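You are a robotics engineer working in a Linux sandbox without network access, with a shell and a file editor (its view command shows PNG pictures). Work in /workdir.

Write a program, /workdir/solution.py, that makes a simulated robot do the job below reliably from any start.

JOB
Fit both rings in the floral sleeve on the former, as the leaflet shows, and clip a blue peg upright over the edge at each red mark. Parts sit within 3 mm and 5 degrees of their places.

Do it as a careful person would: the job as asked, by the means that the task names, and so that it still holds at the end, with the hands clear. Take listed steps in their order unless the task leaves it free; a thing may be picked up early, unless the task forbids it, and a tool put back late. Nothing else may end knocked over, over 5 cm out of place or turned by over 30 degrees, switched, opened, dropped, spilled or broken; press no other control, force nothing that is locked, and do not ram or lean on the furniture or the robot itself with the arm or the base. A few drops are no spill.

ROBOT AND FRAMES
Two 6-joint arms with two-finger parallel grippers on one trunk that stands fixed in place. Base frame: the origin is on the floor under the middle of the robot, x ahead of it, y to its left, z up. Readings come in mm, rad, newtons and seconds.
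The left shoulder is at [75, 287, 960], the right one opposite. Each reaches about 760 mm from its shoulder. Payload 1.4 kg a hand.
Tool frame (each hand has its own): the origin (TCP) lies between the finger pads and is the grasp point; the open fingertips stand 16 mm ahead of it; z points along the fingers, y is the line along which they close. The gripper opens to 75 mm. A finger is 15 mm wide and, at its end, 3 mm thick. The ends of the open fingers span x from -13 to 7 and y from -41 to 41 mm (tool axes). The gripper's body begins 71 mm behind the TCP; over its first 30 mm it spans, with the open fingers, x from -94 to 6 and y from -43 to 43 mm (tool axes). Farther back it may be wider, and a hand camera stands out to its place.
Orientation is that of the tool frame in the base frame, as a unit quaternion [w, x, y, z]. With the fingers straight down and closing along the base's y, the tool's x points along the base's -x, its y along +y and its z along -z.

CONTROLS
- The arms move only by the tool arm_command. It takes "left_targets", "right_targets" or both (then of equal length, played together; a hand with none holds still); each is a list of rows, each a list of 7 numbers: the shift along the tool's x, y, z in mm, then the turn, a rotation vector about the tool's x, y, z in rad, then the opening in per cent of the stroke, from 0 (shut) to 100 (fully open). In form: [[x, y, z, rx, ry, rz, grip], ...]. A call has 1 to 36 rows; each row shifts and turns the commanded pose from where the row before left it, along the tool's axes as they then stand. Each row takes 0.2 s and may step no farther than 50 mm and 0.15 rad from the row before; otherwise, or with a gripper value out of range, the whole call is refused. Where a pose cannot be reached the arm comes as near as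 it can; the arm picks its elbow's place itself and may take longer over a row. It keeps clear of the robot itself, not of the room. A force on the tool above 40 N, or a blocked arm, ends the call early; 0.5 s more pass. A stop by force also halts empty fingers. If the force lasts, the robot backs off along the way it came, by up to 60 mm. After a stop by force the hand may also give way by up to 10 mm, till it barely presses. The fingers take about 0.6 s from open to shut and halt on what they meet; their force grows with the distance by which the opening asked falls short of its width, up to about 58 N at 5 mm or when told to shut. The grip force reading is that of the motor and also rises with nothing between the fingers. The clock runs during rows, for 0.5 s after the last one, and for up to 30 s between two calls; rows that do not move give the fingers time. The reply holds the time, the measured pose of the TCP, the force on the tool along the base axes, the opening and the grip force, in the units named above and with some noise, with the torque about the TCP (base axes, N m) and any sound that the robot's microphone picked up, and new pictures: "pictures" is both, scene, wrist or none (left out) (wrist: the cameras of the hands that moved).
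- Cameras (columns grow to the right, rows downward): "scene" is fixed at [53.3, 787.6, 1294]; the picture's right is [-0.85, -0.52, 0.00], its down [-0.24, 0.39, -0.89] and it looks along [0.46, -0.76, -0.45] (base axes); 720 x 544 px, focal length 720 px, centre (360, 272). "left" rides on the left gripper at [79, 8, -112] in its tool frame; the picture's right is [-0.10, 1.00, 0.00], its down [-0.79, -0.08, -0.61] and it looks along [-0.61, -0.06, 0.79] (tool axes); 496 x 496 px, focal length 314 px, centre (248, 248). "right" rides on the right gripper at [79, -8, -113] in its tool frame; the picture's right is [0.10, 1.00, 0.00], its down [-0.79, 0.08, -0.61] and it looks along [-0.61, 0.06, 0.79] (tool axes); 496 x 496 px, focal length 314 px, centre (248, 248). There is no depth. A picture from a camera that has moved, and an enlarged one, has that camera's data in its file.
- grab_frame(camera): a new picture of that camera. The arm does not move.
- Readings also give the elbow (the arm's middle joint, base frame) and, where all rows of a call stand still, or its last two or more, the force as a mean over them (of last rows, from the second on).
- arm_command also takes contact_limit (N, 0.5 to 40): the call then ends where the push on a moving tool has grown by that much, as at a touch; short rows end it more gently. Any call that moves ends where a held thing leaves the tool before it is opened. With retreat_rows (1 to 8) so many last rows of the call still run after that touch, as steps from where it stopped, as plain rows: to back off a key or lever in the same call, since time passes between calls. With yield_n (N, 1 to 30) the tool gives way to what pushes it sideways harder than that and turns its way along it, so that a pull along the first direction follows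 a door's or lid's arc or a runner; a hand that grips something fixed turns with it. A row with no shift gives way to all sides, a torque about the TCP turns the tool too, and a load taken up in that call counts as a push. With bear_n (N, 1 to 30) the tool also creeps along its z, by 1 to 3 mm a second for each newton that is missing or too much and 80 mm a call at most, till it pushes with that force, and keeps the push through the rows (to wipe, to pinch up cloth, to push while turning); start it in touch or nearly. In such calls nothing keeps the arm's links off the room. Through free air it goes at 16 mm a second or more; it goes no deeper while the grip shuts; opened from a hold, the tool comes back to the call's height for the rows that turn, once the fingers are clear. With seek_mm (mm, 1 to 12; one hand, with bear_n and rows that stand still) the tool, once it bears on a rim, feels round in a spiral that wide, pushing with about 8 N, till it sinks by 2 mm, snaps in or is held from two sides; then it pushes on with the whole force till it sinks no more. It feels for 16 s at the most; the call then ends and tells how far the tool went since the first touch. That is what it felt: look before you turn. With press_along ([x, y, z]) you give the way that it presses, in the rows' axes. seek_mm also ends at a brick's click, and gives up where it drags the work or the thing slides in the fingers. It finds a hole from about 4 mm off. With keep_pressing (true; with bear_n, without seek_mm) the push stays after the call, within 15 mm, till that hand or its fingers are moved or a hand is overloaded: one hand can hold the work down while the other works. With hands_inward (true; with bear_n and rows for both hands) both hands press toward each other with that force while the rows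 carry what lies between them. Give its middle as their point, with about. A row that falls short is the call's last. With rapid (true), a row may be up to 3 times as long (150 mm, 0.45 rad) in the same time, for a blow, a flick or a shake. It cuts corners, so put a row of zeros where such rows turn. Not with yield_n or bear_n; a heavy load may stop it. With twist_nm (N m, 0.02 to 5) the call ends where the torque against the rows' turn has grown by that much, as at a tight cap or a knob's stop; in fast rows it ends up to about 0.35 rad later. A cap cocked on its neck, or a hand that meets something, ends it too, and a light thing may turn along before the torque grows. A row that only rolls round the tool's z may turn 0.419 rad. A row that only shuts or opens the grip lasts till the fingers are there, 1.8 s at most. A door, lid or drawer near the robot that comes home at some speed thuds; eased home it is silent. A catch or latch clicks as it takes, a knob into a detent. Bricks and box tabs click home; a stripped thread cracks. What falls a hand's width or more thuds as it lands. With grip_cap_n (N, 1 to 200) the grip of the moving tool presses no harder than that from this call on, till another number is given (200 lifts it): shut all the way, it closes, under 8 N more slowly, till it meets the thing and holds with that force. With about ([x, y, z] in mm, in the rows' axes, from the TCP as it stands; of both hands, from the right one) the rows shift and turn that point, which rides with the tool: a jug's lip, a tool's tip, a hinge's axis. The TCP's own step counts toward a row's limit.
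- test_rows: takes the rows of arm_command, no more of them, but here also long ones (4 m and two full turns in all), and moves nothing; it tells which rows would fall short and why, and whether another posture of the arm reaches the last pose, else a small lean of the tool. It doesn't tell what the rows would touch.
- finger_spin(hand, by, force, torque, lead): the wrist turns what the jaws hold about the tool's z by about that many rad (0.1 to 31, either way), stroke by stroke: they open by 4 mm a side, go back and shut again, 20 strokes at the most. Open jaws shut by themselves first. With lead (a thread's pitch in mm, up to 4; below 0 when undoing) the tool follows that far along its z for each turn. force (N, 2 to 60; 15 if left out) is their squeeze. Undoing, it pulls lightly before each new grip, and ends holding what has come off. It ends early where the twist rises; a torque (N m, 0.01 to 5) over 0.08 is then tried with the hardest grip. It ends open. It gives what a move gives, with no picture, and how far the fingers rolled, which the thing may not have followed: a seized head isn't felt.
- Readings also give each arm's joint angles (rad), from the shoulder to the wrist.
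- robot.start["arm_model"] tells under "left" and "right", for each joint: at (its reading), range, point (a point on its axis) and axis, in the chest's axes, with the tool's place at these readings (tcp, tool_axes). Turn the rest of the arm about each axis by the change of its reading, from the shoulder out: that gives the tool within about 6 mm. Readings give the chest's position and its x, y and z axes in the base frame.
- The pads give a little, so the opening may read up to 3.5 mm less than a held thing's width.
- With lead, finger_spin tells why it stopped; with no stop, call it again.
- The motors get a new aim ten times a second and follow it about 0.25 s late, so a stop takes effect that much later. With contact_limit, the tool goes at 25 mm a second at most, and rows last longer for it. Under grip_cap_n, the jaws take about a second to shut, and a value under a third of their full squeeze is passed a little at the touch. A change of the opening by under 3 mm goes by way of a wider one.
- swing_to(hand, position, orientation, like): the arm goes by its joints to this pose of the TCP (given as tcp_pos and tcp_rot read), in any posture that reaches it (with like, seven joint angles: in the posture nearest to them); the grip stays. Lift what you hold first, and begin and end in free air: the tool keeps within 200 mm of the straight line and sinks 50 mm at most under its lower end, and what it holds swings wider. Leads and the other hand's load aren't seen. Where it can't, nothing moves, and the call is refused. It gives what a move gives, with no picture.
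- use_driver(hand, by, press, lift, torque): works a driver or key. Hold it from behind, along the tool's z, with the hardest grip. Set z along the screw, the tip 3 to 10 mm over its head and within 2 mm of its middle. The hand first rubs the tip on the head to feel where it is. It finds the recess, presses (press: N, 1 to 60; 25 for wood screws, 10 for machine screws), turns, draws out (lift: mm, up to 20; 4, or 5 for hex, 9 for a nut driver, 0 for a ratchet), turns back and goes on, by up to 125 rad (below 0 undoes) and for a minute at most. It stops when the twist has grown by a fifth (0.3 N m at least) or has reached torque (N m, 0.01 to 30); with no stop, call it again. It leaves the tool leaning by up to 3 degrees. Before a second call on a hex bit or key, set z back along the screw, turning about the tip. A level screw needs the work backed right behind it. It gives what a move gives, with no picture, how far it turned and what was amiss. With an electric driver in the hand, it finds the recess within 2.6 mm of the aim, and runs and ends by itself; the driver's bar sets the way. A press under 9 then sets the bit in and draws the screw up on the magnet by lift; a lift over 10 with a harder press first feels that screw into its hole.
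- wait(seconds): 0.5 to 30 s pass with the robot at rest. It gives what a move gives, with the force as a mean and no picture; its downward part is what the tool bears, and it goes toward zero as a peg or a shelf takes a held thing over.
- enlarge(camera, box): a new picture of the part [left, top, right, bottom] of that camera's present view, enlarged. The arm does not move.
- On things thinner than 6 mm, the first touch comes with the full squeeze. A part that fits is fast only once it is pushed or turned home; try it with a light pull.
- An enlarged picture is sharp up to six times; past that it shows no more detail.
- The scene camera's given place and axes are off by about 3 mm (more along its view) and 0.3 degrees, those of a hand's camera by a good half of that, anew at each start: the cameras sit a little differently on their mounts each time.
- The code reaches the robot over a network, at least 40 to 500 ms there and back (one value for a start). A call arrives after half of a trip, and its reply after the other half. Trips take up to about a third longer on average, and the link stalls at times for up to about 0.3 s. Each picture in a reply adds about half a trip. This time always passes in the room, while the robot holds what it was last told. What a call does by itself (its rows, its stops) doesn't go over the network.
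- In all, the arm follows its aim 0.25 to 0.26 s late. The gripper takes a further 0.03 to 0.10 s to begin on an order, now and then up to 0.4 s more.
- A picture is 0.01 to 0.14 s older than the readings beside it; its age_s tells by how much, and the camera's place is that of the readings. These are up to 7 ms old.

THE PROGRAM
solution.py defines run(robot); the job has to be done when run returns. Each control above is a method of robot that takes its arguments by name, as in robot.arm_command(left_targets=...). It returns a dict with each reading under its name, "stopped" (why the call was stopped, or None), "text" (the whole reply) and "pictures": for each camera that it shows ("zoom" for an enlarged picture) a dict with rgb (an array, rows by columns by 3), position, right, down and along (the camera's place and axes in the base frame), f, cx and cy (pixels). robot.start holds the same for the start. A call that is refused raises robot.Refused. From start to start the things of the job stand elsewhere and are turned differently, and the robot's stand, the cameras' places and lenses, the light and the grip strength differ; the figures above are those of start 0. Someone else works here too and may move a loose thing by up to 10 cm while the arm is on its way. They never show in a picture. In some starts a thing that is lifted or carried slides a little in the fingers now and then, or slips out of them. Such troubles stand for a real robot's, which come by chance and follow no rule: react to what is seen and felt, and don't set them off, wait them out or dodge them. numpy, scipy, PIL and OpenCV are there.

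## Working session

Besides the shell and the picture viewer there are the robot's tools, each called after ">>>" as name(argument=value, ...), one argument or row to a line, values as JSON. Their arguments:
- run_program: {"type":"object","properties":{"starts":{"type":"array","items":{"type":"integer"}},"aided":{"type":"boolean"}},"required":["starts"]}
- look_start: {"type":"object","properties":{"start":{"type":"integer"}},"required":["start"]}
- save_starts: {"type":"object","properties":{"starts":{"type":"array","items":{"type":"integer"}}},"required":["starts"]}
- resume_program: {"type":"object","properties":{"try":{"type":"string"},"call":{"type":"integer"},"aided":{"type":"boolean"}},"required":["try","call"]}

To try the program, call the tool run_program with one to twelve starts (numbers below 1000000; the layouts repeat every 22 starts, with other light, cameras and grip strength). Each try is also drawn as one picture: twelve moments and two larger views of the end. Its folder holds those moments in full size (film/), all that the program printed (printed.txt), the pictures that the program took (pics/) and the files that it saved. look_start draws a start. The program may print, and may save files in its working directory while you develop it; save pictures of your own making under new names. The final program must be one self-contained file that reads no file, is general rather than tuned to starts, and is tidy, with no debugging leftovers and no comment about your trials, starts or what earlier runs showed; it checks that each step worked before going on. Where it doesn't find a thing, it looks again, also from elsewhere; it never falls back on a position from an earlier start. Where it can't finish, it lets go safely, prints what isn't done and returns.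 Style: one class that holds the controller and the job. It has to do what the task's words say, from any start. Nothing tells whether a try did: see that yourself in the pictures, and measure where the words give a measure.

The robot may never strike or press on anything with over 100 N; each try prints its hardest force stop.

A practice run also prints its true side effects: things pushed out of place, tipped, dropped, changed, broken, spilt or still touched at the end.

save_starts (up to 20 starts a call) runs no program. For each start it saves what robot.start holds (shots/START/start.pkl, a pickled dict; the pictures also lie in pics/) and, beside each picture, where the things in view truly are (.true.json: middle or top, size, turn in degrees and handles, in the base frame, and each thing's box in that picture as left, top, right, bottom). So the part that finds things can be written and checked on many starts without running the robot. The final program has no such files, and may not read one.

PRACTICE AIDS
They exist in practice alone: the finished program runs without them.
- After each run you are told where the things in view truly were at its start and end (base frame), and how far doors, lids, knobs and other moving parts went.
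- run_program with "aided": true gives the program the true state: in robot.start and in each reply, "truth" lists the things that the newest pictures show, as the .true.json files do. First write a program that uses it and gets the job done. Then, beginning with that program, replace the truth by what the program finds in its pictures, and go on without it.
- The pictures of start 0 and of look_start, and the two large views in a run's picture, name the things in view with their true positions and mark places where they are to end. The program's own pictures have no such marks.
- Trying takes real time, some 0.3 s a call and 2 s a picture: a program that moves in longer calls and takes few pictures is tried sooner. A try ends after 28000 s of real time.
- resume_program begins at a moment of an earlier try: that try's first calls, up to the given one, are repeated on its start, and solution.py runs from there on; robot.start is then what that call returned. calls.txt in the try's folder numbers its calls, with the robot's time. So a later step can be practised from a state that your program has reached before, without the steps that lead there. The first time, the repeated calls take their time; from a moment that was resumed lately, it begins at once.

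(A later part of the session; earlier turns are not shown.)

```bash
cd /workdir && cat job.py; cat dev.py; cat final.py; cat ed.py
```

```text
    # ------------------------------------------------------------ finding things

    def furnish(self):
        """The kit as it is laid out on its board."""
        flat = doubt([0.3, 0.3, 0], [0, 0, 0.2])
        self.world = {'board': thing(board_solids(), np.eye(4)),
                      'former': thing(former_solids(), np.eye(4), doubt([0.5, 0.5, 0], [0, 0, 1]), flat),
                      'plain': thing(ring_solids(False), pose(PLAIN_REST), doubt([1, 1, 0], 0), flat),
                      'spoked': thing(ring_solids(True), pose(SPOKED_REST), doubt([1, 1, 0], [0, 0, 1]), flat)}
        self.world.update({slot: thing(peg_solids(PEG_ON_RAIL), racked_peg(slot)) for slot in range(9)})

    def board_from(self, hand, view):
        """Looks for the board in a picture, beginning at its row of blue pegs."""
        arm = self.arms[hand]
        eye = forward(arm.chain, arm.q)[0] @ arm.mount
        rack = np.mean(PEG_SLOTS, 0)
        for pixels in blue_patches(view):
            points = cast(view, eye, pixels, BOARD_HEIGHT + rack[2])
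            along = np.linalg.eigh(np.cov(points[:, :2].T))[1][:, 1]
            ends = np.percentile(points[:, :2] @ along, [1, 99])
            if not 150 < ends[1] - ends[0] < 450:
                continue
            middle = points.mean(0) + np.r_[along, 0] * (ends.mean() - points.mean(0)[:2] @ along)
            facing = wrap(bearing(along) + np.pi / 2, np.pi)
            for yaw in facing + np.array([0, -7, 7, 180]) * DEG:
                place = inv(pose(middle, yaw=yaw) @ pose(-rack)) @ eye
                lever = carry(place[:3, 3] - rack)
                camera = Rec(pose=place, doubt=lever @ doubt(12, 3) @ lever.T, screens=self.camera(hand).screens)
                result = fit(view, camera, list(self.world.values()))
                self.debug_look(hand, view, result)
                if found(result.things[0], 0.72, 200) and found(result.things[1], 0.8, 150):
                    yaw = yaw_of(eye @ inv(result.camera.pose))
                    self.board = pose(eye[:3, 3], yaw=yaw) @ pose(-result.camera.pose[:3, 3])
                    self.learn(hand, result.camera.pose @ inv(arm.mount), result.camera.pose[:3, 3], result.camera.doubt)
                    return True
        return False

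    def register(self, hand):
        """Ties the second arm's readings to the board; its first picture may lie far from where it is expected."""
        arm = self.arms[hand]
        for aside, distance in ((0, 480), (-15, 420), (15, 520)):
            self.go(hand, self.vantage(hand, np.array([-40, 0, 40.0]), aside * DEG, distance))
            view, camera = self.snap(hand), self.camera(hand)
            for pan, nod in sorted(product((0, -6, 6), (0, -6, 6)), key=np.linalg.norm):
                seed = moved(camera, camera.pose @ pose(axes=turn(np.array([nod, pan, 0]) * DEG)))
                result = self.match(hand, view, seed, self.world)
                self.debug_look(hand, view, result)
                if found(result.things['board'], 0.72, 150) and found(result.things['former'], 0.8, 120):
                    self.learn(hand, result.camera.pose @ inv(arm.mount), result.camera.pose[:3, 3], result.camera.doubt)
                    return view
        raise Trouble(f'the {hand} camera does not find the board')

    def survey(self):
        """Finds the board, and ties both arms to it."""
        def scan(hand, y, heading):
            place = pose([330, y, BOARD_HEIGHT + 280], tool_axes(heading * DEG, 15 * DEG))
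            self.swing(hand, inverse(self.arms[hand].chain, place)[0])
            return self.snap(hand)

        self.furnish()
        for arm in self.arms.values():
            arm.sightings.clear()
        calibrated = self.calibrate_camera('left', scan('left', 330, 0))
        for y, heading in ((-300, 10), (-340, 25), (-380, -5), (-200, 25), (-200, -15)):
            view = scan('right', y, heading)
            self.calibrate_camera('right', view)
            if self.board_from('right', view):
                break
        else:
            raise Trouble('the board is not found')
        view = self.register('left')
        if not calibrated:
            self.calibrate_camera('left', view)
        self.world['sleeve'] = thing(sleeve_solids(), pose(SLEEVE_REST), doubt([3, 3, 0], 0), doubt([0.3, 0.3, 0], 0))

    def sweep(self, hand, name, sight, radius):
        """Searches a picture for a thing that is not where it was: on the former, and on the board within that radius."""
        item = self.world[name]
        grid = np.array(list(product(np.arange(-radius, radius + 1, 45.0), repeat=2)))
        height, unsure = (0, doubt([18, 18, 0], 0)) if name == 'sleeve' else (9, doubt([18, 18, 6], [4, 4, 0]))
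        places = [(Z * HOME[name], doubt(4, [4, 4, 0]))]
        for x, y in grid[np.argsort(np.linalg.norm(grid, axis=1))]:
            place = item.pose[:3, 3] * [1, 1, 0] + [x, y, height]
            if np.hypot(x, y) < radius + 15 and np.hypot(*place[:2]) > 90:
                places.append((place, unsure))
        best = None
        for place, unsure in places:
            for yaw in np.array([0, 40, 80] if name == 'spoked' else [0]) * DEG:
                seed = moved(item, pose(place, yaw=yaw_of(item.pose) + yaw), unsure + doubt(0, [0, 0, 10 * (name == 'spoked')]))
                trial = self.match(hand, sight.view, sight.camera, {name: seed})
                if found(trial.things[name], 0.7, 100) and (best is None or trial.score > best.score):
                    best = trial
            if best and best.things[name].share > 0.93:
                break
        if best:
            self.debug_look(hand, sight.view, best)
            self.debug('FOUND', name, best.things[name].pose[:3, 3], lean_of(best.things[name].pose) / DEG)
            self.world[name] = best.things[name]
        return best is not None

    def locate(self, hand, name):
        """Looks at a loose thing, and for it if it has been moved."""
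        for aside, distance, radius in ((0, 400, 135), (20, 470, 180), (-20, 520, 270)):
            target = self.world[name].pose[:3, 3] * [1, 1, 0] + Z * 40
            self.travel(hand, self.vantage(hand, target, aside * DEG, distance, 45 * DEG))
            sight = self.look(hand)
            if sight.good and (found(self.world[name], 0.8, 100) or self.sweep(hand, name, sight, radius)):
                return
        raise Trouble(f'the {NAMES[name]} is not found')

    # ------------------------------------------------------------ picking up and setting down

    def descend(self, hand, goal, within, axes):
        """Comes straight down to just over the goal, and eases the finger tips onto it."""
        self.rise(hand, goal[2, 3] - self.tool(hand)[2, 3] + 2, pace=6)
        self.settle(hand, goal, within, CORNER, axes)

    def check_grip(self, hand, name, low, high):
        """Checks that the shut fingers have met something of that width."""
        self.debug('grip', self.width(hand), self.readings[hand + '_finger_force'])
        if not low < self.width(hand) < high:
            raise Trouble(f'the fingers missed the {NAMES.get(name, "peg")}')

    def hold(self, hand, name, load, slack, slide, origin):
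        """Records what the hand now holds (given in the tool's frame), how far it may slide, and where it came from."""
        arm = self.arms[hand]
        del self.world[name]
        lever = carry(load.pose[:3, 3] - CORNER)
        arm.held, arm.load, load.slack, load.slide = name, load, slack, lever @ slide @ lever.T
        arm.origin, arm.held_width = origin, self.width(hand)
        self.unsure_hold(hand, 1.2, 2.5)

    def unsure_hold(self, hand, shift, turn_deg):
        """Allows for the held thing having slid or turned between the finger tips."""
        load = self.arms[hand].load
        lever = carry(load.pose[:3, 3] - CORNER)
        load.doubt = lever @ doubt(shift, turn_deg) @ lever.T

    def take(self, hand, name, grasp, opening, widths):
        """Comes down on a thing from above, looks whether all is still in its place, and shuts the fingers on it."""
        self.arms[hand].grip = 100 * opening / STROKE
        before = self.world[name].pose
        self.travel(hand, raised(grasp, 55))
        for height in (22, 0):
            self.look(hand)
            item = self.world[name]
            if not found(item, 0.62) or np.linalg.norm(item.pose[:3, 3] - before[:3, 3]) > 8:
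                raise Trouble(f'the {NAMES[name]} has moved')
            if 'sleeve' in self.world and self.world['sleeve'].seen > 60 and not found(self.world['sleeve'], 0.4):
                raise Trouble('the sleeve has moved')
            goal = pose(item.pose[:3, 3] - before[:3, 3]) @ grasp
            if height:
                self.go(hand, raised(goal, height), pace=20)
        axes = tool_axes(bearing(goal[:3, 1]) - np.pi / 2, 0)
        self.settle(hand, raised(goal, 18), spread([2, 1.5, 6], 2), CORNER, axes)
        self.descend(hand, goal, spread([2, 1.5, 1.2], 1.5), axes)
        self.set_grip(hand, 0)
        self.check_grip(hand, name, *widths)
        tool = self.tool(hand)
        sideways = ((apply(tool, CORNER) - apply(goal, CORNER)) @ tool[:3, 1]) * tool[:3, 1]
        self.hold(hand, name, reframed(moved(item, pose(sideways) @ item.pose), inv(tool)), doubt(0.3, 0.3), doubt(3.5, 6), tool)

    def let_go(self, hand, opening):
        arm = self.arms[hand]
        self.world[arm.held], arm.held, arm.load = self.carried(hand), None, None
        self.set_grip(hand, opening)

    def watch(self, hand, point, size, own=True):
        """Looks at what the hand holds with the other hand's camera, and with its own where asked or needed."""
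        seen = False
        for eye in (hand, other(hand)) if own else (other(hand), hand):
            if eye != hand or not seen:
                self.look(eye, *((None, None) if eye == hand else (point, size)))
                seen |= found(self.arms[hand].load, 0.55, 15)
        if not seen:
            raise Trouble(f'the {NAMES.get(self.arms[hand].held, "peg")} is not seen in the fingers')

    def carrying_tilt(self, hand, radius, height, depth):
        """The least tilt of a pinch on a round edge that can be brought to that height on the former, and its heading."""
        headings = bearing(-self.shoulder(hand)) - np.array([35, 30, 25, 20]) * DEG
        body, former = hand_body(9, self.arms[hand].mount), self.world['former']
        body, posts = thing(body, np.eye(4)), thing(former.solids[2:], former.pose)
        for tilt, heading in product(np.arange(30, 80, 2) * DEG, headings):
            tool = rim_pinch(radius, height, depth, heading, tilt)
            if self.reach(hand, tool) > 22 and gap(moved(body, tool), posts) > 7:
                return tilt, heading
        return 80 * DEG, headings[0]

    def rim_grasp(self, hand, name, radius, height, depth, tilts):
        """A pinch on a round thing's edge that is within reach and clear of its neighbours."""
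        place = self.world[name].pose
        toward = bearing(place[:3, 3] - self.shoulder(hand)) - yaw_of(place)
        best = None
        for tilt in np.arange(min(tilts), tilts[1] + 1e-3, 3 * DEG):
            for aside in np.array([-12, -24, 0, -36, 12, -48, -60, -72]) * DEG:
                grasp = place @ rim_pinch(radius, height, depth, toward + aside, tilt)
                sunk = max(-apply(grasp, CORNER)[2], 0)
                grasp = raised(grasp, sunk)
                if self.reach(hand, grasp, raised(grasp, 55)) > 9:
                    room = min(self.clearance(hand, raised(grasp, 2 * (sunk > 0)), 22, name), 6)
                    if best is None or room > best[0] + 0.5:
                        best = room, grasp
            if best and best[0] >= 6:
                break
        if best is None or best[0] < 0.5:
            raise Trouble(f'the {NAMES[name]} cannot be reached')
        self.debug('plan', name, np.array(tilts) / DEG, best[0], np.arccos(-best[1][2, 2]) / DEG)
        return best[1]

    def line_up(self, hand, goal, within, point, size):
        """Watches the held ring or sleeve and corrects the hand, till it stands at the pose that goal gives."""
        arm = self.arms[hand]
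        for attempt in range(7):
            self.settle(hand, goal(), 0.75 * within, arm.load.pose[:3, 3])
            self.watch(hand, point, size, own=attempt % 3 == 0)
            error = offset(goal() @ arm.load.pose, self.carried(hand).pose)
            self.debug('lower', error[:3], error[3:] / DEG)
            if (np.abs(error) < within * (1 + attempt / 8)).all():
                return
        raise Trouble(f'the {NAMES[arm.held]} does not line up')

    def lower_round(self, hand, heading, height):
        """Carries the held ring or sleeve over the former's posts and down round them, nearly to that height.

        Returns the function that gives the tool's pose for a height of the part.
        """
        arm = self.arms[hand]

        def stage(z):
            load, middle = self.carried(hand).pose, self.world['former'].pose[:3, 3] + Z * z
            tool = pose(middle, turn(np.cross(load[:3, 2], Z)) @ load[:3, :3]) @ inv(arm.load.pose)
            tool = about(middle, Z * wrap(heading + np.pi / 2 - bearing(tool[:3, 1]))) @ tool
            return self.leaned(hand, tool, middle, np.interp(z - height, (0, 40), (8, 20)))

        above = POST_TOP + 35
        start = self.carried(hand).pose[:3, 3]
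        self.rise(hand, 25)
        self.go(hand, self.leaned(hand, raised(self.tool(hand), above - start[2] - 25), start + Z * above), stage(above))
        self.unsure_hold(hand, 1.5, 5)
        self.watch(hand, Z * 150, 420)
        self.go(hand, stage(above - 15), stage(100), stage(height + 12), pace=25)
        self.watch(hand, Z * 60, 260)
        return stage

    def set_down(self, hand, stage, height, within, point, size):
        """Lines the held part up at that height and lowers it home; where it lands on an edge, it is slid off it."""
        arm = self.arms[hand]
        home = HOME[arm.held]
        drawn_in = pose(1.0 * unit(self.shoulder(hand) * [1, 1, 0]))    # the hand strays outward as it sinks
        self.line_up(hand, lambda: drawn_in @ stage(height), within, point, size)
        self.rise(hand, home - 3.5 - self.carried(hand).pose[2, 3], pace=4)
        for _ in range(4):
            self.watch(hand, point, size, own=False)
            error = offset(stage(home) @ arm.load.pose, self.carried(hand).pose)
            self.debug('seated', error[:3], error[3:] / DEG)
            if np.hypot(*error[:2]) < 2.2 and error[2] > -2.2:
                return
            self.settle(hand, stage(home - 1), spread([1, 1, 2.5], [1.5, 1.5, 4]), arm.load.pose[:3, 3], tries=2)

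    # ------------------------------------------------------------ the rings and the sleeve

    def in_place(self, name, shift=2.6, lean=2.5):
        """Whether the last look found that part at its place on the former."""
        item = self.world[name]
        error = item.pose[:3, 3] + item.pose[:3, 2] * SLEEVE_HEIGHT / 2 * (name == 'sleeve')
        error = error - self.world['former'].pose[:3, 3] - Z * (HOME[name] + SLEEVE_HEIGHT / 2 * (name == 'sleeve'))
        self.debug('placed', name, error, lean_of(item.pose) / DEG, item.seen, item.share)
        return found(item, 0.55) and np.linalg.norm(error) < shift and lean_of(item.pose) < lean * DEG

    def confirm(self, hand, name, point, size):
        """Looks whether a part that was let go has come to its place."""
        for _ in range(2):
            self.look(hand, point, size)
            if self.in_place(name):
                return self.fitted.add(name)
        raise Trouble(f'the {NAMES[name]} is not in its place')

    def fit_plain_ring(self):
        """Drops the plain ring round the former's step."""
        hand = 'left'
        tilt, heading = self.carrying_tilt(hand, RING, STEP_TOP + 7, 5)
        self.travel('right', self.vantage('right', Z * 80, 28 * DEG, 420))
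        self.look('right')
        if self.arms[hand].held is None:
            self.locate(hand, 'sleeve')
            self.locate(hand, 'plain')
            if self.in_place('plain'):
                return self.fitted.add('plain')
            self.take(hand, 'plain', self.rim_grasp(hand, 'plain', RING, 0, 5, (tilt, 58 * DEG)), 22, (0.8, 4))
        stage = self.lower_round(hand, heading, STEP_TOP + 7.5)
        self.line_up(hand, lambda: stage(STEP_TOP + 7.5), spread([1, 1, 2], [0.9, 0.9, 5]), Z * 60, 260)
        self.let_go(hand, 9)
        self.world['plain'] = moved(self.world['plain'], raised(self.world['former'].pose, HOME['plain'] + 1),
                                    doubt([1, 1, 2], [1.5, 1.5, 0]))
        self.go(hand, self.leaned(hand, raised(self.tool(hand), 140), self.tool(hand)[:3, 3] + Z * 140), pace=30)
        self.confirm('right', 'plain', Z * 30, 220)

    def fit_sleeve(self):
        """Stands the sleeve on the former's ledge, round the plain ring."""
        hand = 'left'
        tilt, heading = self.carrying_tilt(hand, SLEEVE, RIM + 10, 8)
        if self.arms[hand].held is None:
            self.locate(hand, 'sleeve')
            if self.in_place('sleeve'):
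                return self.fitted.add('sleeve')
            grasp = self.rim_grasp(hand, 'sleeve', SLEEVE - 0.3, SLEEVE_HEIGHT, 8, (tilt, 72 * DEG))
            self.take(hand, 'sleeve', grasp, 16, (-1, 3))
        stage = self.lower_round(hand, heading, LEDGE + 9)
        self.set_down(hand, stage, LEDGE + 9, spread([1, 1, 2], [0.9, 0.9, 5]), Z * 70, 260)
        self.let_go(hand, 12)
        self.world['sleeve'].doubt = doubt(1, [1, 1, 0])
        self.world['sleeve'].slack = doubt([0.4, 0.4, 0.2], [0.1, 0.1, 0])
        self.rise(hand, 25)
        self.confirm('right', 'sleeve', Z * 70, 260)

    def hub_grasp(self, hand, seat):
        """A pinch on the spoked ring's hub that keeps clear of the rail's pegs, and with which its seat is best reached."""
        rest, facing = self.world['spoked'].pose, bearing(-self.shoulder(hand)) - yaw_of(seat)
        best, most = None, -np.inf
        for tilt, aside in product(range(26, 61, 2), (0, -5, 5, 10, 15, 20)):
            hold = pinch(Z * 3.0, facing + aside * DEG, tilt * DEG)
            grasp, merit = rest @ hold, min(self.reach(hand, raised(seat @ hold, 10)), 24)
            if merit > most + 1 and self.reach(hand, grasp) > 9 and self.clearance(hand, grasp, 54, 'spoked') > 1.5:
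                merit -= 2 * max(16 - min(self.clearance(hand, raised(grasp, z), 54, 'spoked', 'board') for z in (0, 25)), 0)
                if merit > most + 1:
                    best, most = grasp, merit
        if best is None:
            raise Trouble('the spoked ring cannot be reached')
        self.debug('hold', np.arccos(-best[2, 2]) / DEG, (bearing(best[:3, 2]) - facing) / DEG, most, self.clearance(hand, seat @ inv(rest) @ best, 52, 'spoked'))
        return best

    def fit_spoked_ring(self):
        """Lays the spoked ring in the sleeve's top, hub up, with its spokes in the posts' notches."""
        hand = 'right'
        arm = self.arms[hand]

        def seat(ring, z=SEAT):
            former = self.world['former'].pose
            middle = (former[:3, 3] + apply(self.world['sleeve'].pose, Z * SLEEVE_HEIGHT)) / 2
            return pose([*middle[:2], z], yaw=yaw_of(ring.pose) + wrap(yaw_of(former) - yaw_of(ring.pose), 120 * DEG))

        def stage(z):
            place = seat(self.carried(hand), z)
            return self.leaned(hand, place @ inv(arm.load.pose), place[:3, 3], np.interp(z - SEAT, (12, 45), (8, 20)))

        self.world.pop('plain', None)
        self.travel('left', self.vantage('left', Z * RIM, -8 * DEG, 400, 36 * DEG))
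        self.look('left')
        if arm.held is None:
            self.locate(hand, 'spoked')
            self.take(hand, 'spoked', self.hub_grasp(hand, seat(self.world['spoked'])), 54, (35, 42))
        self.rise(hand, 25)
        start = self.carried(hand).pose[:3, 3]
        lift = max(SEAT + 50 - start[2], 0)
        self.go(hand, self.leaned(hand, raised(self.tool(hand), lift), start + Z * lift), stage(SEAT + 45))
        self.unsure_hold(hand, 1.5, 3)
        self.watch(hand, Z * (RIM + 20), 260)
        self.go(hand, stage(SEAT + 20), pace=12)
        self.set_down(hand, stage, SEAT + 12, spread([0.9, 0.9, 3], 1.1), Z * RIM, 220)
        self.let_go(hand, 52)
        self.world['spoked'].doubt = doubt(1, 1)
        self.world['sleeve'].doubt = doubt([1, 1, 0.5], [0.5, 0.5, 0])
        self.rise(hand, 30)
        self.confirm('left', 'spoked', Z * RIM, 220)
        ring = self.world['spoked']
        ring.pose = ring.pose @ pose(yaw=120 * DEG * round((yaw_of(self.world['former'].pose) - yaw_of(ring.pose)) / (120 * DEG)))
import pickle, base64, zlib, time as _time, traceback
from PIL import Image as _Image
np.set_printoptions(precision=2, suppress=True, linewidth=220)
_n=[0]; SAVE=False
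_log=open('log.txt','w',buffering=1)
def _debug(self,*a):
    print(f'[{self.robot.count} t{self.readings.get("time_s",0):.0f}]',*[round(float(x),2) if isinstance(x,(float,np.floating)) else x for x in a],file=_log)
Job.debug=_debug
_last=[None,None]
def _debug_look(self, hand, view, result, load=None):
    if load is None or _last[0] is not view:
        _n[0]+=1; _last[0]=view; _last[1]=view.rgb.copy()
    im=_last[1]
    if result.edges is not None:
        for p,h in zip(result.edges.pixel.round().astype(int).clip(0,np.array(im.shape[1::-1])-1),result.edges.hit): im[p[1],p[0]]=((0,255,0) if load is None else (255,255,0)) if h else (255,0,255)
    _Image.fromarray(im[::-1,::-1]).save(f'L{_n[0]:03d}_{hand[0]}.jpg',quality=90,subsampling=0)
    items=result.things.items() if isinstance(result.things,dict) else zip(self.world,result.things)
    e=offset(result.camera.pose@inv(self.arms[hand].mount),self.tool(hand)) if load is None else offset(result.things['load'].pose,load.pose)
    self.debug(f'  L{_n[0]}{hand[0]} sc{result.score:.2f} {e[:3].round(1)}{(e[3:]/DEG).round(1)}',' '.join(f'{k}:{t.seen}/{t.share:.2f}' for k,t in items if t.seen and (isinstance(k,str) or t.doubt.any())))
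Job.debug_look=_debug_look
Job.verbose=False
def _debug_settle(self,hand,error,change,done):
    if self.verbose: self.debug('    s',error.round(1),(change*1000).round(1),(done*1000).round(1),'sag',(self.arms[hand].sag*1000).round(0))
Job.debug_settle=_debug_settle
Job.debug_settled=lambda self,hand,n,e: self.debug('   settled',n,e[:3].round(1),(e[3:]/DEG).round(1))
def skeleton(j,hand,q):
    ch=j.arms[hand].chain; m=np.eye(4); pts=[]
    for p,ax,an in zip(ch.points,ch.axes,q-ch.at):
        pts.append(apply(m,p)); m=m@about(p,ax*an)
    T=j.truly(hand,j.posture(hand,q)); pts=apply(inv(j.board),pts)
    wrist=apply(T,ch.wrist)
    sp=[(p,45) for p in np.linspace(pts[2],pts[3],8)]+[(p,50) for p in np.linspace(pts[3],wrist,3)]+[(p,45) for p in np.linspace(wrist,apply(T,[-44,0,-110]),4)]
    sp+=[(apply(T,c),r) for c,r in (((-44,0,-86),62),((-22,0,-40),45),((0,0,0),24),((86,0,-122),22))]
    return np.array([np.r_[p,r] for p,r in sp])
def arm_gap(j,hand,q):
    a,b=skeleton(j,hand,q),skeleton(j,other(hand),j.arms[other(hand)].q)
    return (np.linalg.norm(a[:,None,:3]-b[:,:3],axis=2)-a[:,3:]-b[:,3]).min()
Job.checks=False
def _debug_go(self,hand,qs):
    if not self.checks or len(qs)<2: return
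    ch=self.arms[hand].chain
    p=np.array([inverse(ch,forward(ch,q)[0])[1:] for q in qs]).min(0)
    who=' '.join(f.name for f in traceback.extract_stack()[-5:-2])
    if p[0]<3 or p[1]<0.02: self.debug('UNREACH',hand,p.round(2),who)
    if self.world and self.arms[hand].sightings:
        c=[self.clearance(hand,self.truly(hand,self.posture(hand,q)),max(self.width(hand),self.arms[hand].grip*0.75)) for q in qs]
        if min(c)<10: self.debug('NEAR',hand,np.round(c).astype(int).tolist(),who)
        g=min(arm_gap(self,hand,q) for q in qs)
        if g<45: self.debug('ARMS',hand,round(g),who)
Job.debug_go=_debug_go
_sends=open('sends.txt','w',buffering=1)
def _debug_send(self,rows):
  for hand in rows:
    n=len(rows[hand]); a=self.arms[hand]; print(self.robot.count,int(hand=='right'),n,self.readings['time_s'],*a.aim.round(5),*a.q.round(5),*self.readings[hand+'_contact_force'],*self.readings[hand+'_ft_torque'],file=_sends)
Job.debug_send=_debug_send
class Counted:
    def __init__(s,robot,count=0): s._r=robot; s.count=count; s.start=robot.start; s.Refused=robot.Refused; s.truth={}
    def __getattr__(s,n):
        f=getattr(s._r,n)
        def g(*a,**k):
            s.count+=1
            return f(*a,**k)
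        return g
def save(j,tag):
    d=dict(vars(j)); r=d.pop('robot'); d['readings']={k:v for k,v in d['readings'].items() if k not in('pictures','truth')}
    for a in j.arms.values(): a.lens=Rec(f=a.lens.f,centre=a.lens.centre,size=a.lens.size); a.bodies={}
    open(f'state_{r.count}_{tag}.pkl','wb').write(pickle.dumps((r.count,d))); j.debug('=== saved',tag)
def restore(robot,blob):
    count,d=pickle.loads(zlib.decompress(base64.b64decode(blob)))
    j=Job.__new__(Job); vars(j).update(d); j.robot=Counted(robot,count)
    return j
def begin(robot):
    return restore(robot,STATE) if STATE else Job(Counted(robot))
Job.debug_slid=lambda self,yes: yes and self.debug('SLID')
def _debug_step(self,step):
    if SAVE and self.world and hasattr(self.robot,'_r'): save(self,f'before_{step[0].__name__}')
    self.debug('#####',step[0].__name__,*step[1:])
Job.debug_step=_debug_step
Job.debug_wide=lambda self,yes: yes and self.debug('WIDE')
def _truth(j,t):
    t=t.get('things',[]) if isinstance(t,dict) else t
    d={x['name']:x for x in t}
    if 'spoked ring' not in d or d['spoked ring']['centre'][2]<880: return
    c=np.array(d['spoked ring']['centre']); yaw=d['spoked ring']['yaw']
    f=yaw_of(j.world['spoked'].pose) if 'spoked' in j.world else 0
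    pegs=sorted((int(round((wrap(bearing(np.array(x['centre'])-c)-f)/DEG-20)/40))%9,x['centre'][2]-905.5) for x in t if x['name']=='blue peg' and x['centre'][2]>880)
    line=f"TRUE sleeve {d.get('floral sleeve',{}).get('centre')} ring {c} "+' '.join(f'{k}:{z:+.1f}' for k,z in pegs)
    if line!=_tl[0]: j.debug(line)
    _tl[0]=line
    if 'floral sleeve' in d: _tl[1]=d['floral sleeve']['centre'][2]
_tl=['',829]
_note=Job.note
def _note2(self,reply):
    if 'heard' in reply: self.debug('HEARD',reply['heard'],' '.join(f.name for f in traceback.extract_stack()[-7:-2]))
    if reply.get('truth') and self.world: _truth(self,reply['truth'])
    return _note(self,reply)
Job.note=_note2

def _debug_sunk(self,hand,goal,point):
    a=self.arms[hand]; T=self.tool(hand); e=offset(T@pose(point),goal@pose(point)); ax=tool_axes(bearing(goal[:3,1])-np.pi/2,0)
    self.debug('SUNK',hand,'ahead,side,up',np.array([-ax[:,0]@e[:3],ax[:,1]@e[:3],e[2]]).round(1),(ax.T@e[3:]/DEG).round(1),'spare',round(inverse(a.chain,forward(a.chain,a.q)[0])[1]),'trail',((a.aim-a.q)*1e3).round())
Job.debug_sunk=_debug_sunk

def things(j):
    t=j.readings.get('truth',[]); return t.get('things',[]) if isinstance(t,dict) else t
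def levers(j):
    t=things(j); r=[x for x in t if x['name']=='spoked ring']
    if not r or r[0]['centre'][2]<880 or 'spoked' not in j.world: return {}
    c=np.array(r[0]['centre']); f=(r[0]['yaw']+90)*DEG
    return dict(sorted((int(round((wrap(bearing(np.array(x['pivot'])-c)-f)/DEG-20)/40))%9,x['now']) for x in t if x['name']=='blue peg lever' and x['pivot'][2]>880 and np.linalg.norm((x['pivot']-c)[:2])<90))
_lv=['']
_note3=Job.note
def _note4(self,reply):
    r=_note3(self,reply)
    if reply.get('truth') and self.world:
        line=' '.join(f'{k}:{a}' for k,a in levers(self).items() if a<14.6)
        if line and line!=_lv[0]: self.debug('LEVERS',line,'|',' '.join(f.name for f in traceback.extract_stack()[-6:-2])); _lv[0]=line
    return r
Job.note=_note4
Job.debug_push=lambda s,m,w:None
def _debug_bear(self,places,forces):
    for h,p in places.items(): self.debug('bearing',h,max(forces),forces[-1],(apply(self.tool(h),CORNER)-apply(p,CORNER)).round(1),'F',self.readings[h+'_contact_force'])
Job.debug_bear=_debug_bear
_ps=Job.press_on
def _press_on(self,*a,**k): self.debug('##### press sleeve' if len(k)==2 else '## hold down'); _ps(self,*a,**k)
Job.press_on=_press_on
def _debug_held(self,hand,mark):
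    if self.pressing:
        a=self.peg_aim(mark); b=self.carried(hand).pose; self.look(hand)
        self.debug('held moved',(self.peg_aim(mark)[:3,3]-a[:3,3])@a[:3,:3],(self.carried(hand).pose[:3,3]-b[:3,3])@a[:3,:3])
Job.debug_held=_debug_held
def true_peg(j,mark):
    t=[x for x in things(j) if x['name']=='blue peg']; r=[x for x in things(j) if x['name'] in('spoked ring','floral sleeve')]
    if not t or not r: return np.nan
    p=j.world[j.clipped[mark]].pose[:2,3]+r[0]['centre'][:2]
    x=min(t,key=lambda x:np.linalg.norm(x['centre'][:2]-p))
    return x['centre'][2]-905.5 if np.linalg.norm(x['centre'][:2]-p)<20 else np.nan
import re,ast
files=['vis.py','arm.py','kit.py','core.py','job.py','pegs.py']
parts=[open(f).read() for f in files]
out=parts[0]
for f,p in zip(files[1:],parts[1:]):
    p=re.sub(r'^from (vis|arm|kit|core|job) import \*\n','',p,flags=re.M)
    out+=p if f in('job.py','pegs.py') else '\n\n'+p.lstrip('\n')
out=re.sub(r'^\s*self\.debug\w*\(.*\)\n','',out,flags=re.M)
out+='\n\ndef run(robot):\n    Job(robot).run()\n'
assert 'debug' not in out
ast.parse(out)
open('solution.py','w').write(out)
print(len(out.splitlines()),'lines')
def sub(f,a,b):
    s=open(f).read(); assert s.count(a)==1,(f,a,s.count(a)); open(f,'w').write(s.replace(a,b))
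def between(f,a,b,new):
    s=open(f).read(); i=s.index(a); k=s.index(b,i+1); open(f,'w').write(s[:i]+new+s[k:])
```

```bash
cd /workdir && mkdir -p old11 && cp vis.py arm.py kit.py core.py job.py pegs.py dev.py dry.py old11/ && cat dry.py && cat m2.py && grep -n "PEG" kit.py | head -30 && grep -n "^def thing" -A14 vis.py && grep -n "^def moved" -A6 vis.py && cat tm.py | head -40
```

```text
from replay import *
S=load_solution(); from sol import *
import pickle
S.FRICTION*=0
LAY=[(634,40),(684,40),(634,-10),(634,-60),(684,-60),(534,-110),(584,-110),(684,-110)]
class Dry(Job):
    checks=True
    def __init__(s,lay,err=(0,0,0)):
        st=pickle.load(open('/workdir/shots/4/start.pkl','rb'))
        Job.__init__(s,Rec(start=st,count=0,Refused=KeyboardInterrupt)); s.board=pose([lay[0]+err[0],lay[1]+err[1],752+err[2]]); s.t=0; s.looks=0; s.next_width=6
    def survey(s):
        s.furnish(); s.world['sleeve']=thing(sleeve_solids(),pose(SLEEVE_REST))
        for h,y,hd in (('left',330,0),('right',-300,10)):
            s.swing(h,inverse(s.arms[h].chain,pose([330, y, BOARD_HEIGHT + 280], tool_axes(hd * DEG, 15 * DEG)))[0])
            s.learn(h,s.tool(h),np.zeros(3),doubt(1,1))
        s.go('left', s.vantage('left', np.array([-40, 0, 40.0]), 0, 480))
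    def debug(s,*a):
        if a[0] not in ('peg error','lower','placed','peg placed','seated','grip'): print(f'[{s.t:.0f}]',*[round(float(x),1) if isinstance(x,(float,np.floating)) else x for x in a])
    def debug_settled(s,*a): pass
    def debug_sunk(s,*a): pass
    def send(s,**rows): [s.play(hand,[s.arms[hand].q]) for hand in rows]
    def play(s,hand,aims,shut=False,pause=0,opening=None):
        w=s.grabbed(hand) if shut else None
        if shut: s.arms[hand].grip=0
        if opening: s.arms[hand].grip=opening/.75
        a=s.arms[hand]; n=0
        for q in aims:
            e=offset(forward(a.chain,q)[0],forward(a.chain,a.q)[0]); n+=max(1,np.ceil(np.linalg.norm(e[3:])/0.148)); a.play=np.clip(a.play+(q-a.q)/PLAY,-1,1); a.q=a.aim=q
        s.t+=0.2*n+0.9; s.robot.count+=1
        s.readings[hand+'_grip_width']=a.grip*.75 or w or s.grabbed(hand)
    def grabbed(s,hand):
        a=s.arms[hand]
        if a.held is not None: return s.width(hand)
        c=apply(s.tool(hand),CORNER)
        if np.hypot(*c[:2])<50: return 17.4
        d={n:gap(thing([block(c,(1,1,1))],np.eye(4)),i) for n,i in s.world.items() if isinstance(n,int)}
        if d and min(d.values())<6: return 6.0
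        return 38.6 if hand=='right' else (1.8 if c[2]<50 else 0.6)
    def swing(s,hand,q): s.arms[hand].q=s.arms[hand].aim=q
    def look(s,hand,*a,**k):
        s.looks+=1; s.t+=1.2
        for i in list(s.world.values())+[x.load for x in s.arms.values() if x.load]: i.seen,i.share=300,1.0
        return Rec(good=True)
    def confirm(s,hand,name,*a):
        p=s.world[name].pose; s.world[name].pose=pose(Z*HOME[name],yaw=yaw_of(p)); Job.confirm(s,hand,name,*a)
    def find_rise(s,hand): s.look(hand)
    def bear_down(s,*f):
        for h in s.pressing: s.go(h,s.pressing[h])
    def find_turn(s,hand):
        for n in('former','sleeve','spoked',*s.clipped.values()): s.world[n]=moved(s.world[n],pose(yaw=s.turning)@s.world[n].pose)
        s.turning=0
if __name__=='__main__':
  for lay in [LAY[int(k)] for k in sys.argv[1]]:
    print('=========',lay); j=Dry(lay); t0=time.process_time()
    j.run()
    print('time',j.t,'looks',j.looks,'calls',j.robot.count,'cpu',time.process_time()-t0)
def run(robot):
    begin(robot).run()
14:PEG_SLOTS = [np.array([-175.2, -136.0 - 31 * k, 57.0]) for k in range(9)]
15:PEG_JAW, PEG_HANDLE = 40.0, 33.0               # from the pivot to either end
16:PEG_ON_RAIL, PEG_CLIPPED, PEG_OPEN = np.array([9.7, 11, 14.7]) * DEG    # angles between its halves
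17:PEG_RISE = 25.0                                # from the clipped edge up to the pivot
18:PEG_CREEP = 0.25                               # how far a peg rides up while one more is fitted
68:    half = [(0.2, 5 - PEG_JAW), (3.1, 0.4 - PEG_JAW), (4.7, 0.4 - PEG_JAW), (6, 3 - PEG_JAW), (6, PEG_HANDLE),
69:            (4.2, PEG_HANDLE), (0.2, 0)]
75:    return pose(PEG_SLOTS[slot], turn(Y * PEG_ON_RAIL / 2))
253:def thing(solids, place, unsure=0.0, slack=0.0):
254-    """A rigid set of solids with its pose, that pose's covariance and what is added to it between two looks."""
255-    cloud = np.concatenate([s.cloud for s in solids])
256-    middle = (cloud.min(0) + cloud.max(0)) / 2
257-    return Rec(solids=solids, pose=place, doubt=np.zeros((6, 6)) + unsure, slack=slack, cloud=cloud, middle=middle,
258-               radius=np.linalg.norm(cloud - middle, axis=1).max() + 2, seen=0, share=0.0)
259-
260-
261-def moved(item, place, unsure=None):
262-    return Rec(**{**vars(item), 'pose': place, 'doubt': item.doubt if unsure is None else unsure})
263-
264-
265-def reframed(item, frame):
266-    """The thing, given in that frame, in the frame's outer axes."""
267-    both = block_diag(frame[:3, :3], frame[:3, :3])
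261:def moved(item, place, unsure=None):
262-    return Rec(**{**vars(item), 'pose': place, 'doubt': item.doubt if unsure is None else unsure})
263-
264-
265-def reframed(item, frame):
266-    """The thing, given in that frame, in the frame's outer axes."""
267-    both = block_diag(frame[:3, :3], frame[:3, :3])
import glob,re,sys,numpy as np
num=lambda s:[float(x) for x in re.findall(r'-?\d+\.?\d*',s)]
for f in sorted(glob.glob(f'/workdir/runs/{sys.argv[1]}/log.txt')):
    print('==',f[14:-8]); true={}; sz=0; notes=[]; rise=0
    def out(t,w):
        print(f'{t:>10s} s{sz-829:+.0f}({rise:+.1f})',' '.join('%+.1f'%true[k] if k in true and true[k]<19 else '  . ' for k in (4,5,6,7,8,0,1,2,3)),w,*notes); notes.clear()
    for l in open(f):
        t,b=l.split('] ',1) if '] ' in l else ('',l); t=t[1:]
        if b.startswith('TRUE'):
            true={int(k):float(z) for k,z in re.findall(r'(\d):([+-][\d.]+)',b)}; sz=num(b)[2] if 'None' not in b else sz
        elif b.startswith('SUNK') and clip: notes.append('%+.1f'%num(b)[2])
        elif '##### press sleeve' in b: notes.append('PRESS')
        elif '## hold' in b: notes.append('hold')
        elif '#####' in b: clip='clip' in b
        elif b.startswith('turned'): notes.append('turn')
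        elif b.startswith('RISE'): rise=num(b)[0]
        elif b.startswith(('TROUBLE','LOST','SURPRISE')): notes.append(b.strip()[:50])
        elif b.startswith('peg placed') and clip: v=num(b); out(t,'peg%d[%+.1f %+.1f %+.1f|%+.0f %+.0f]'%tuple(v[:6]))
    out('end','')
```

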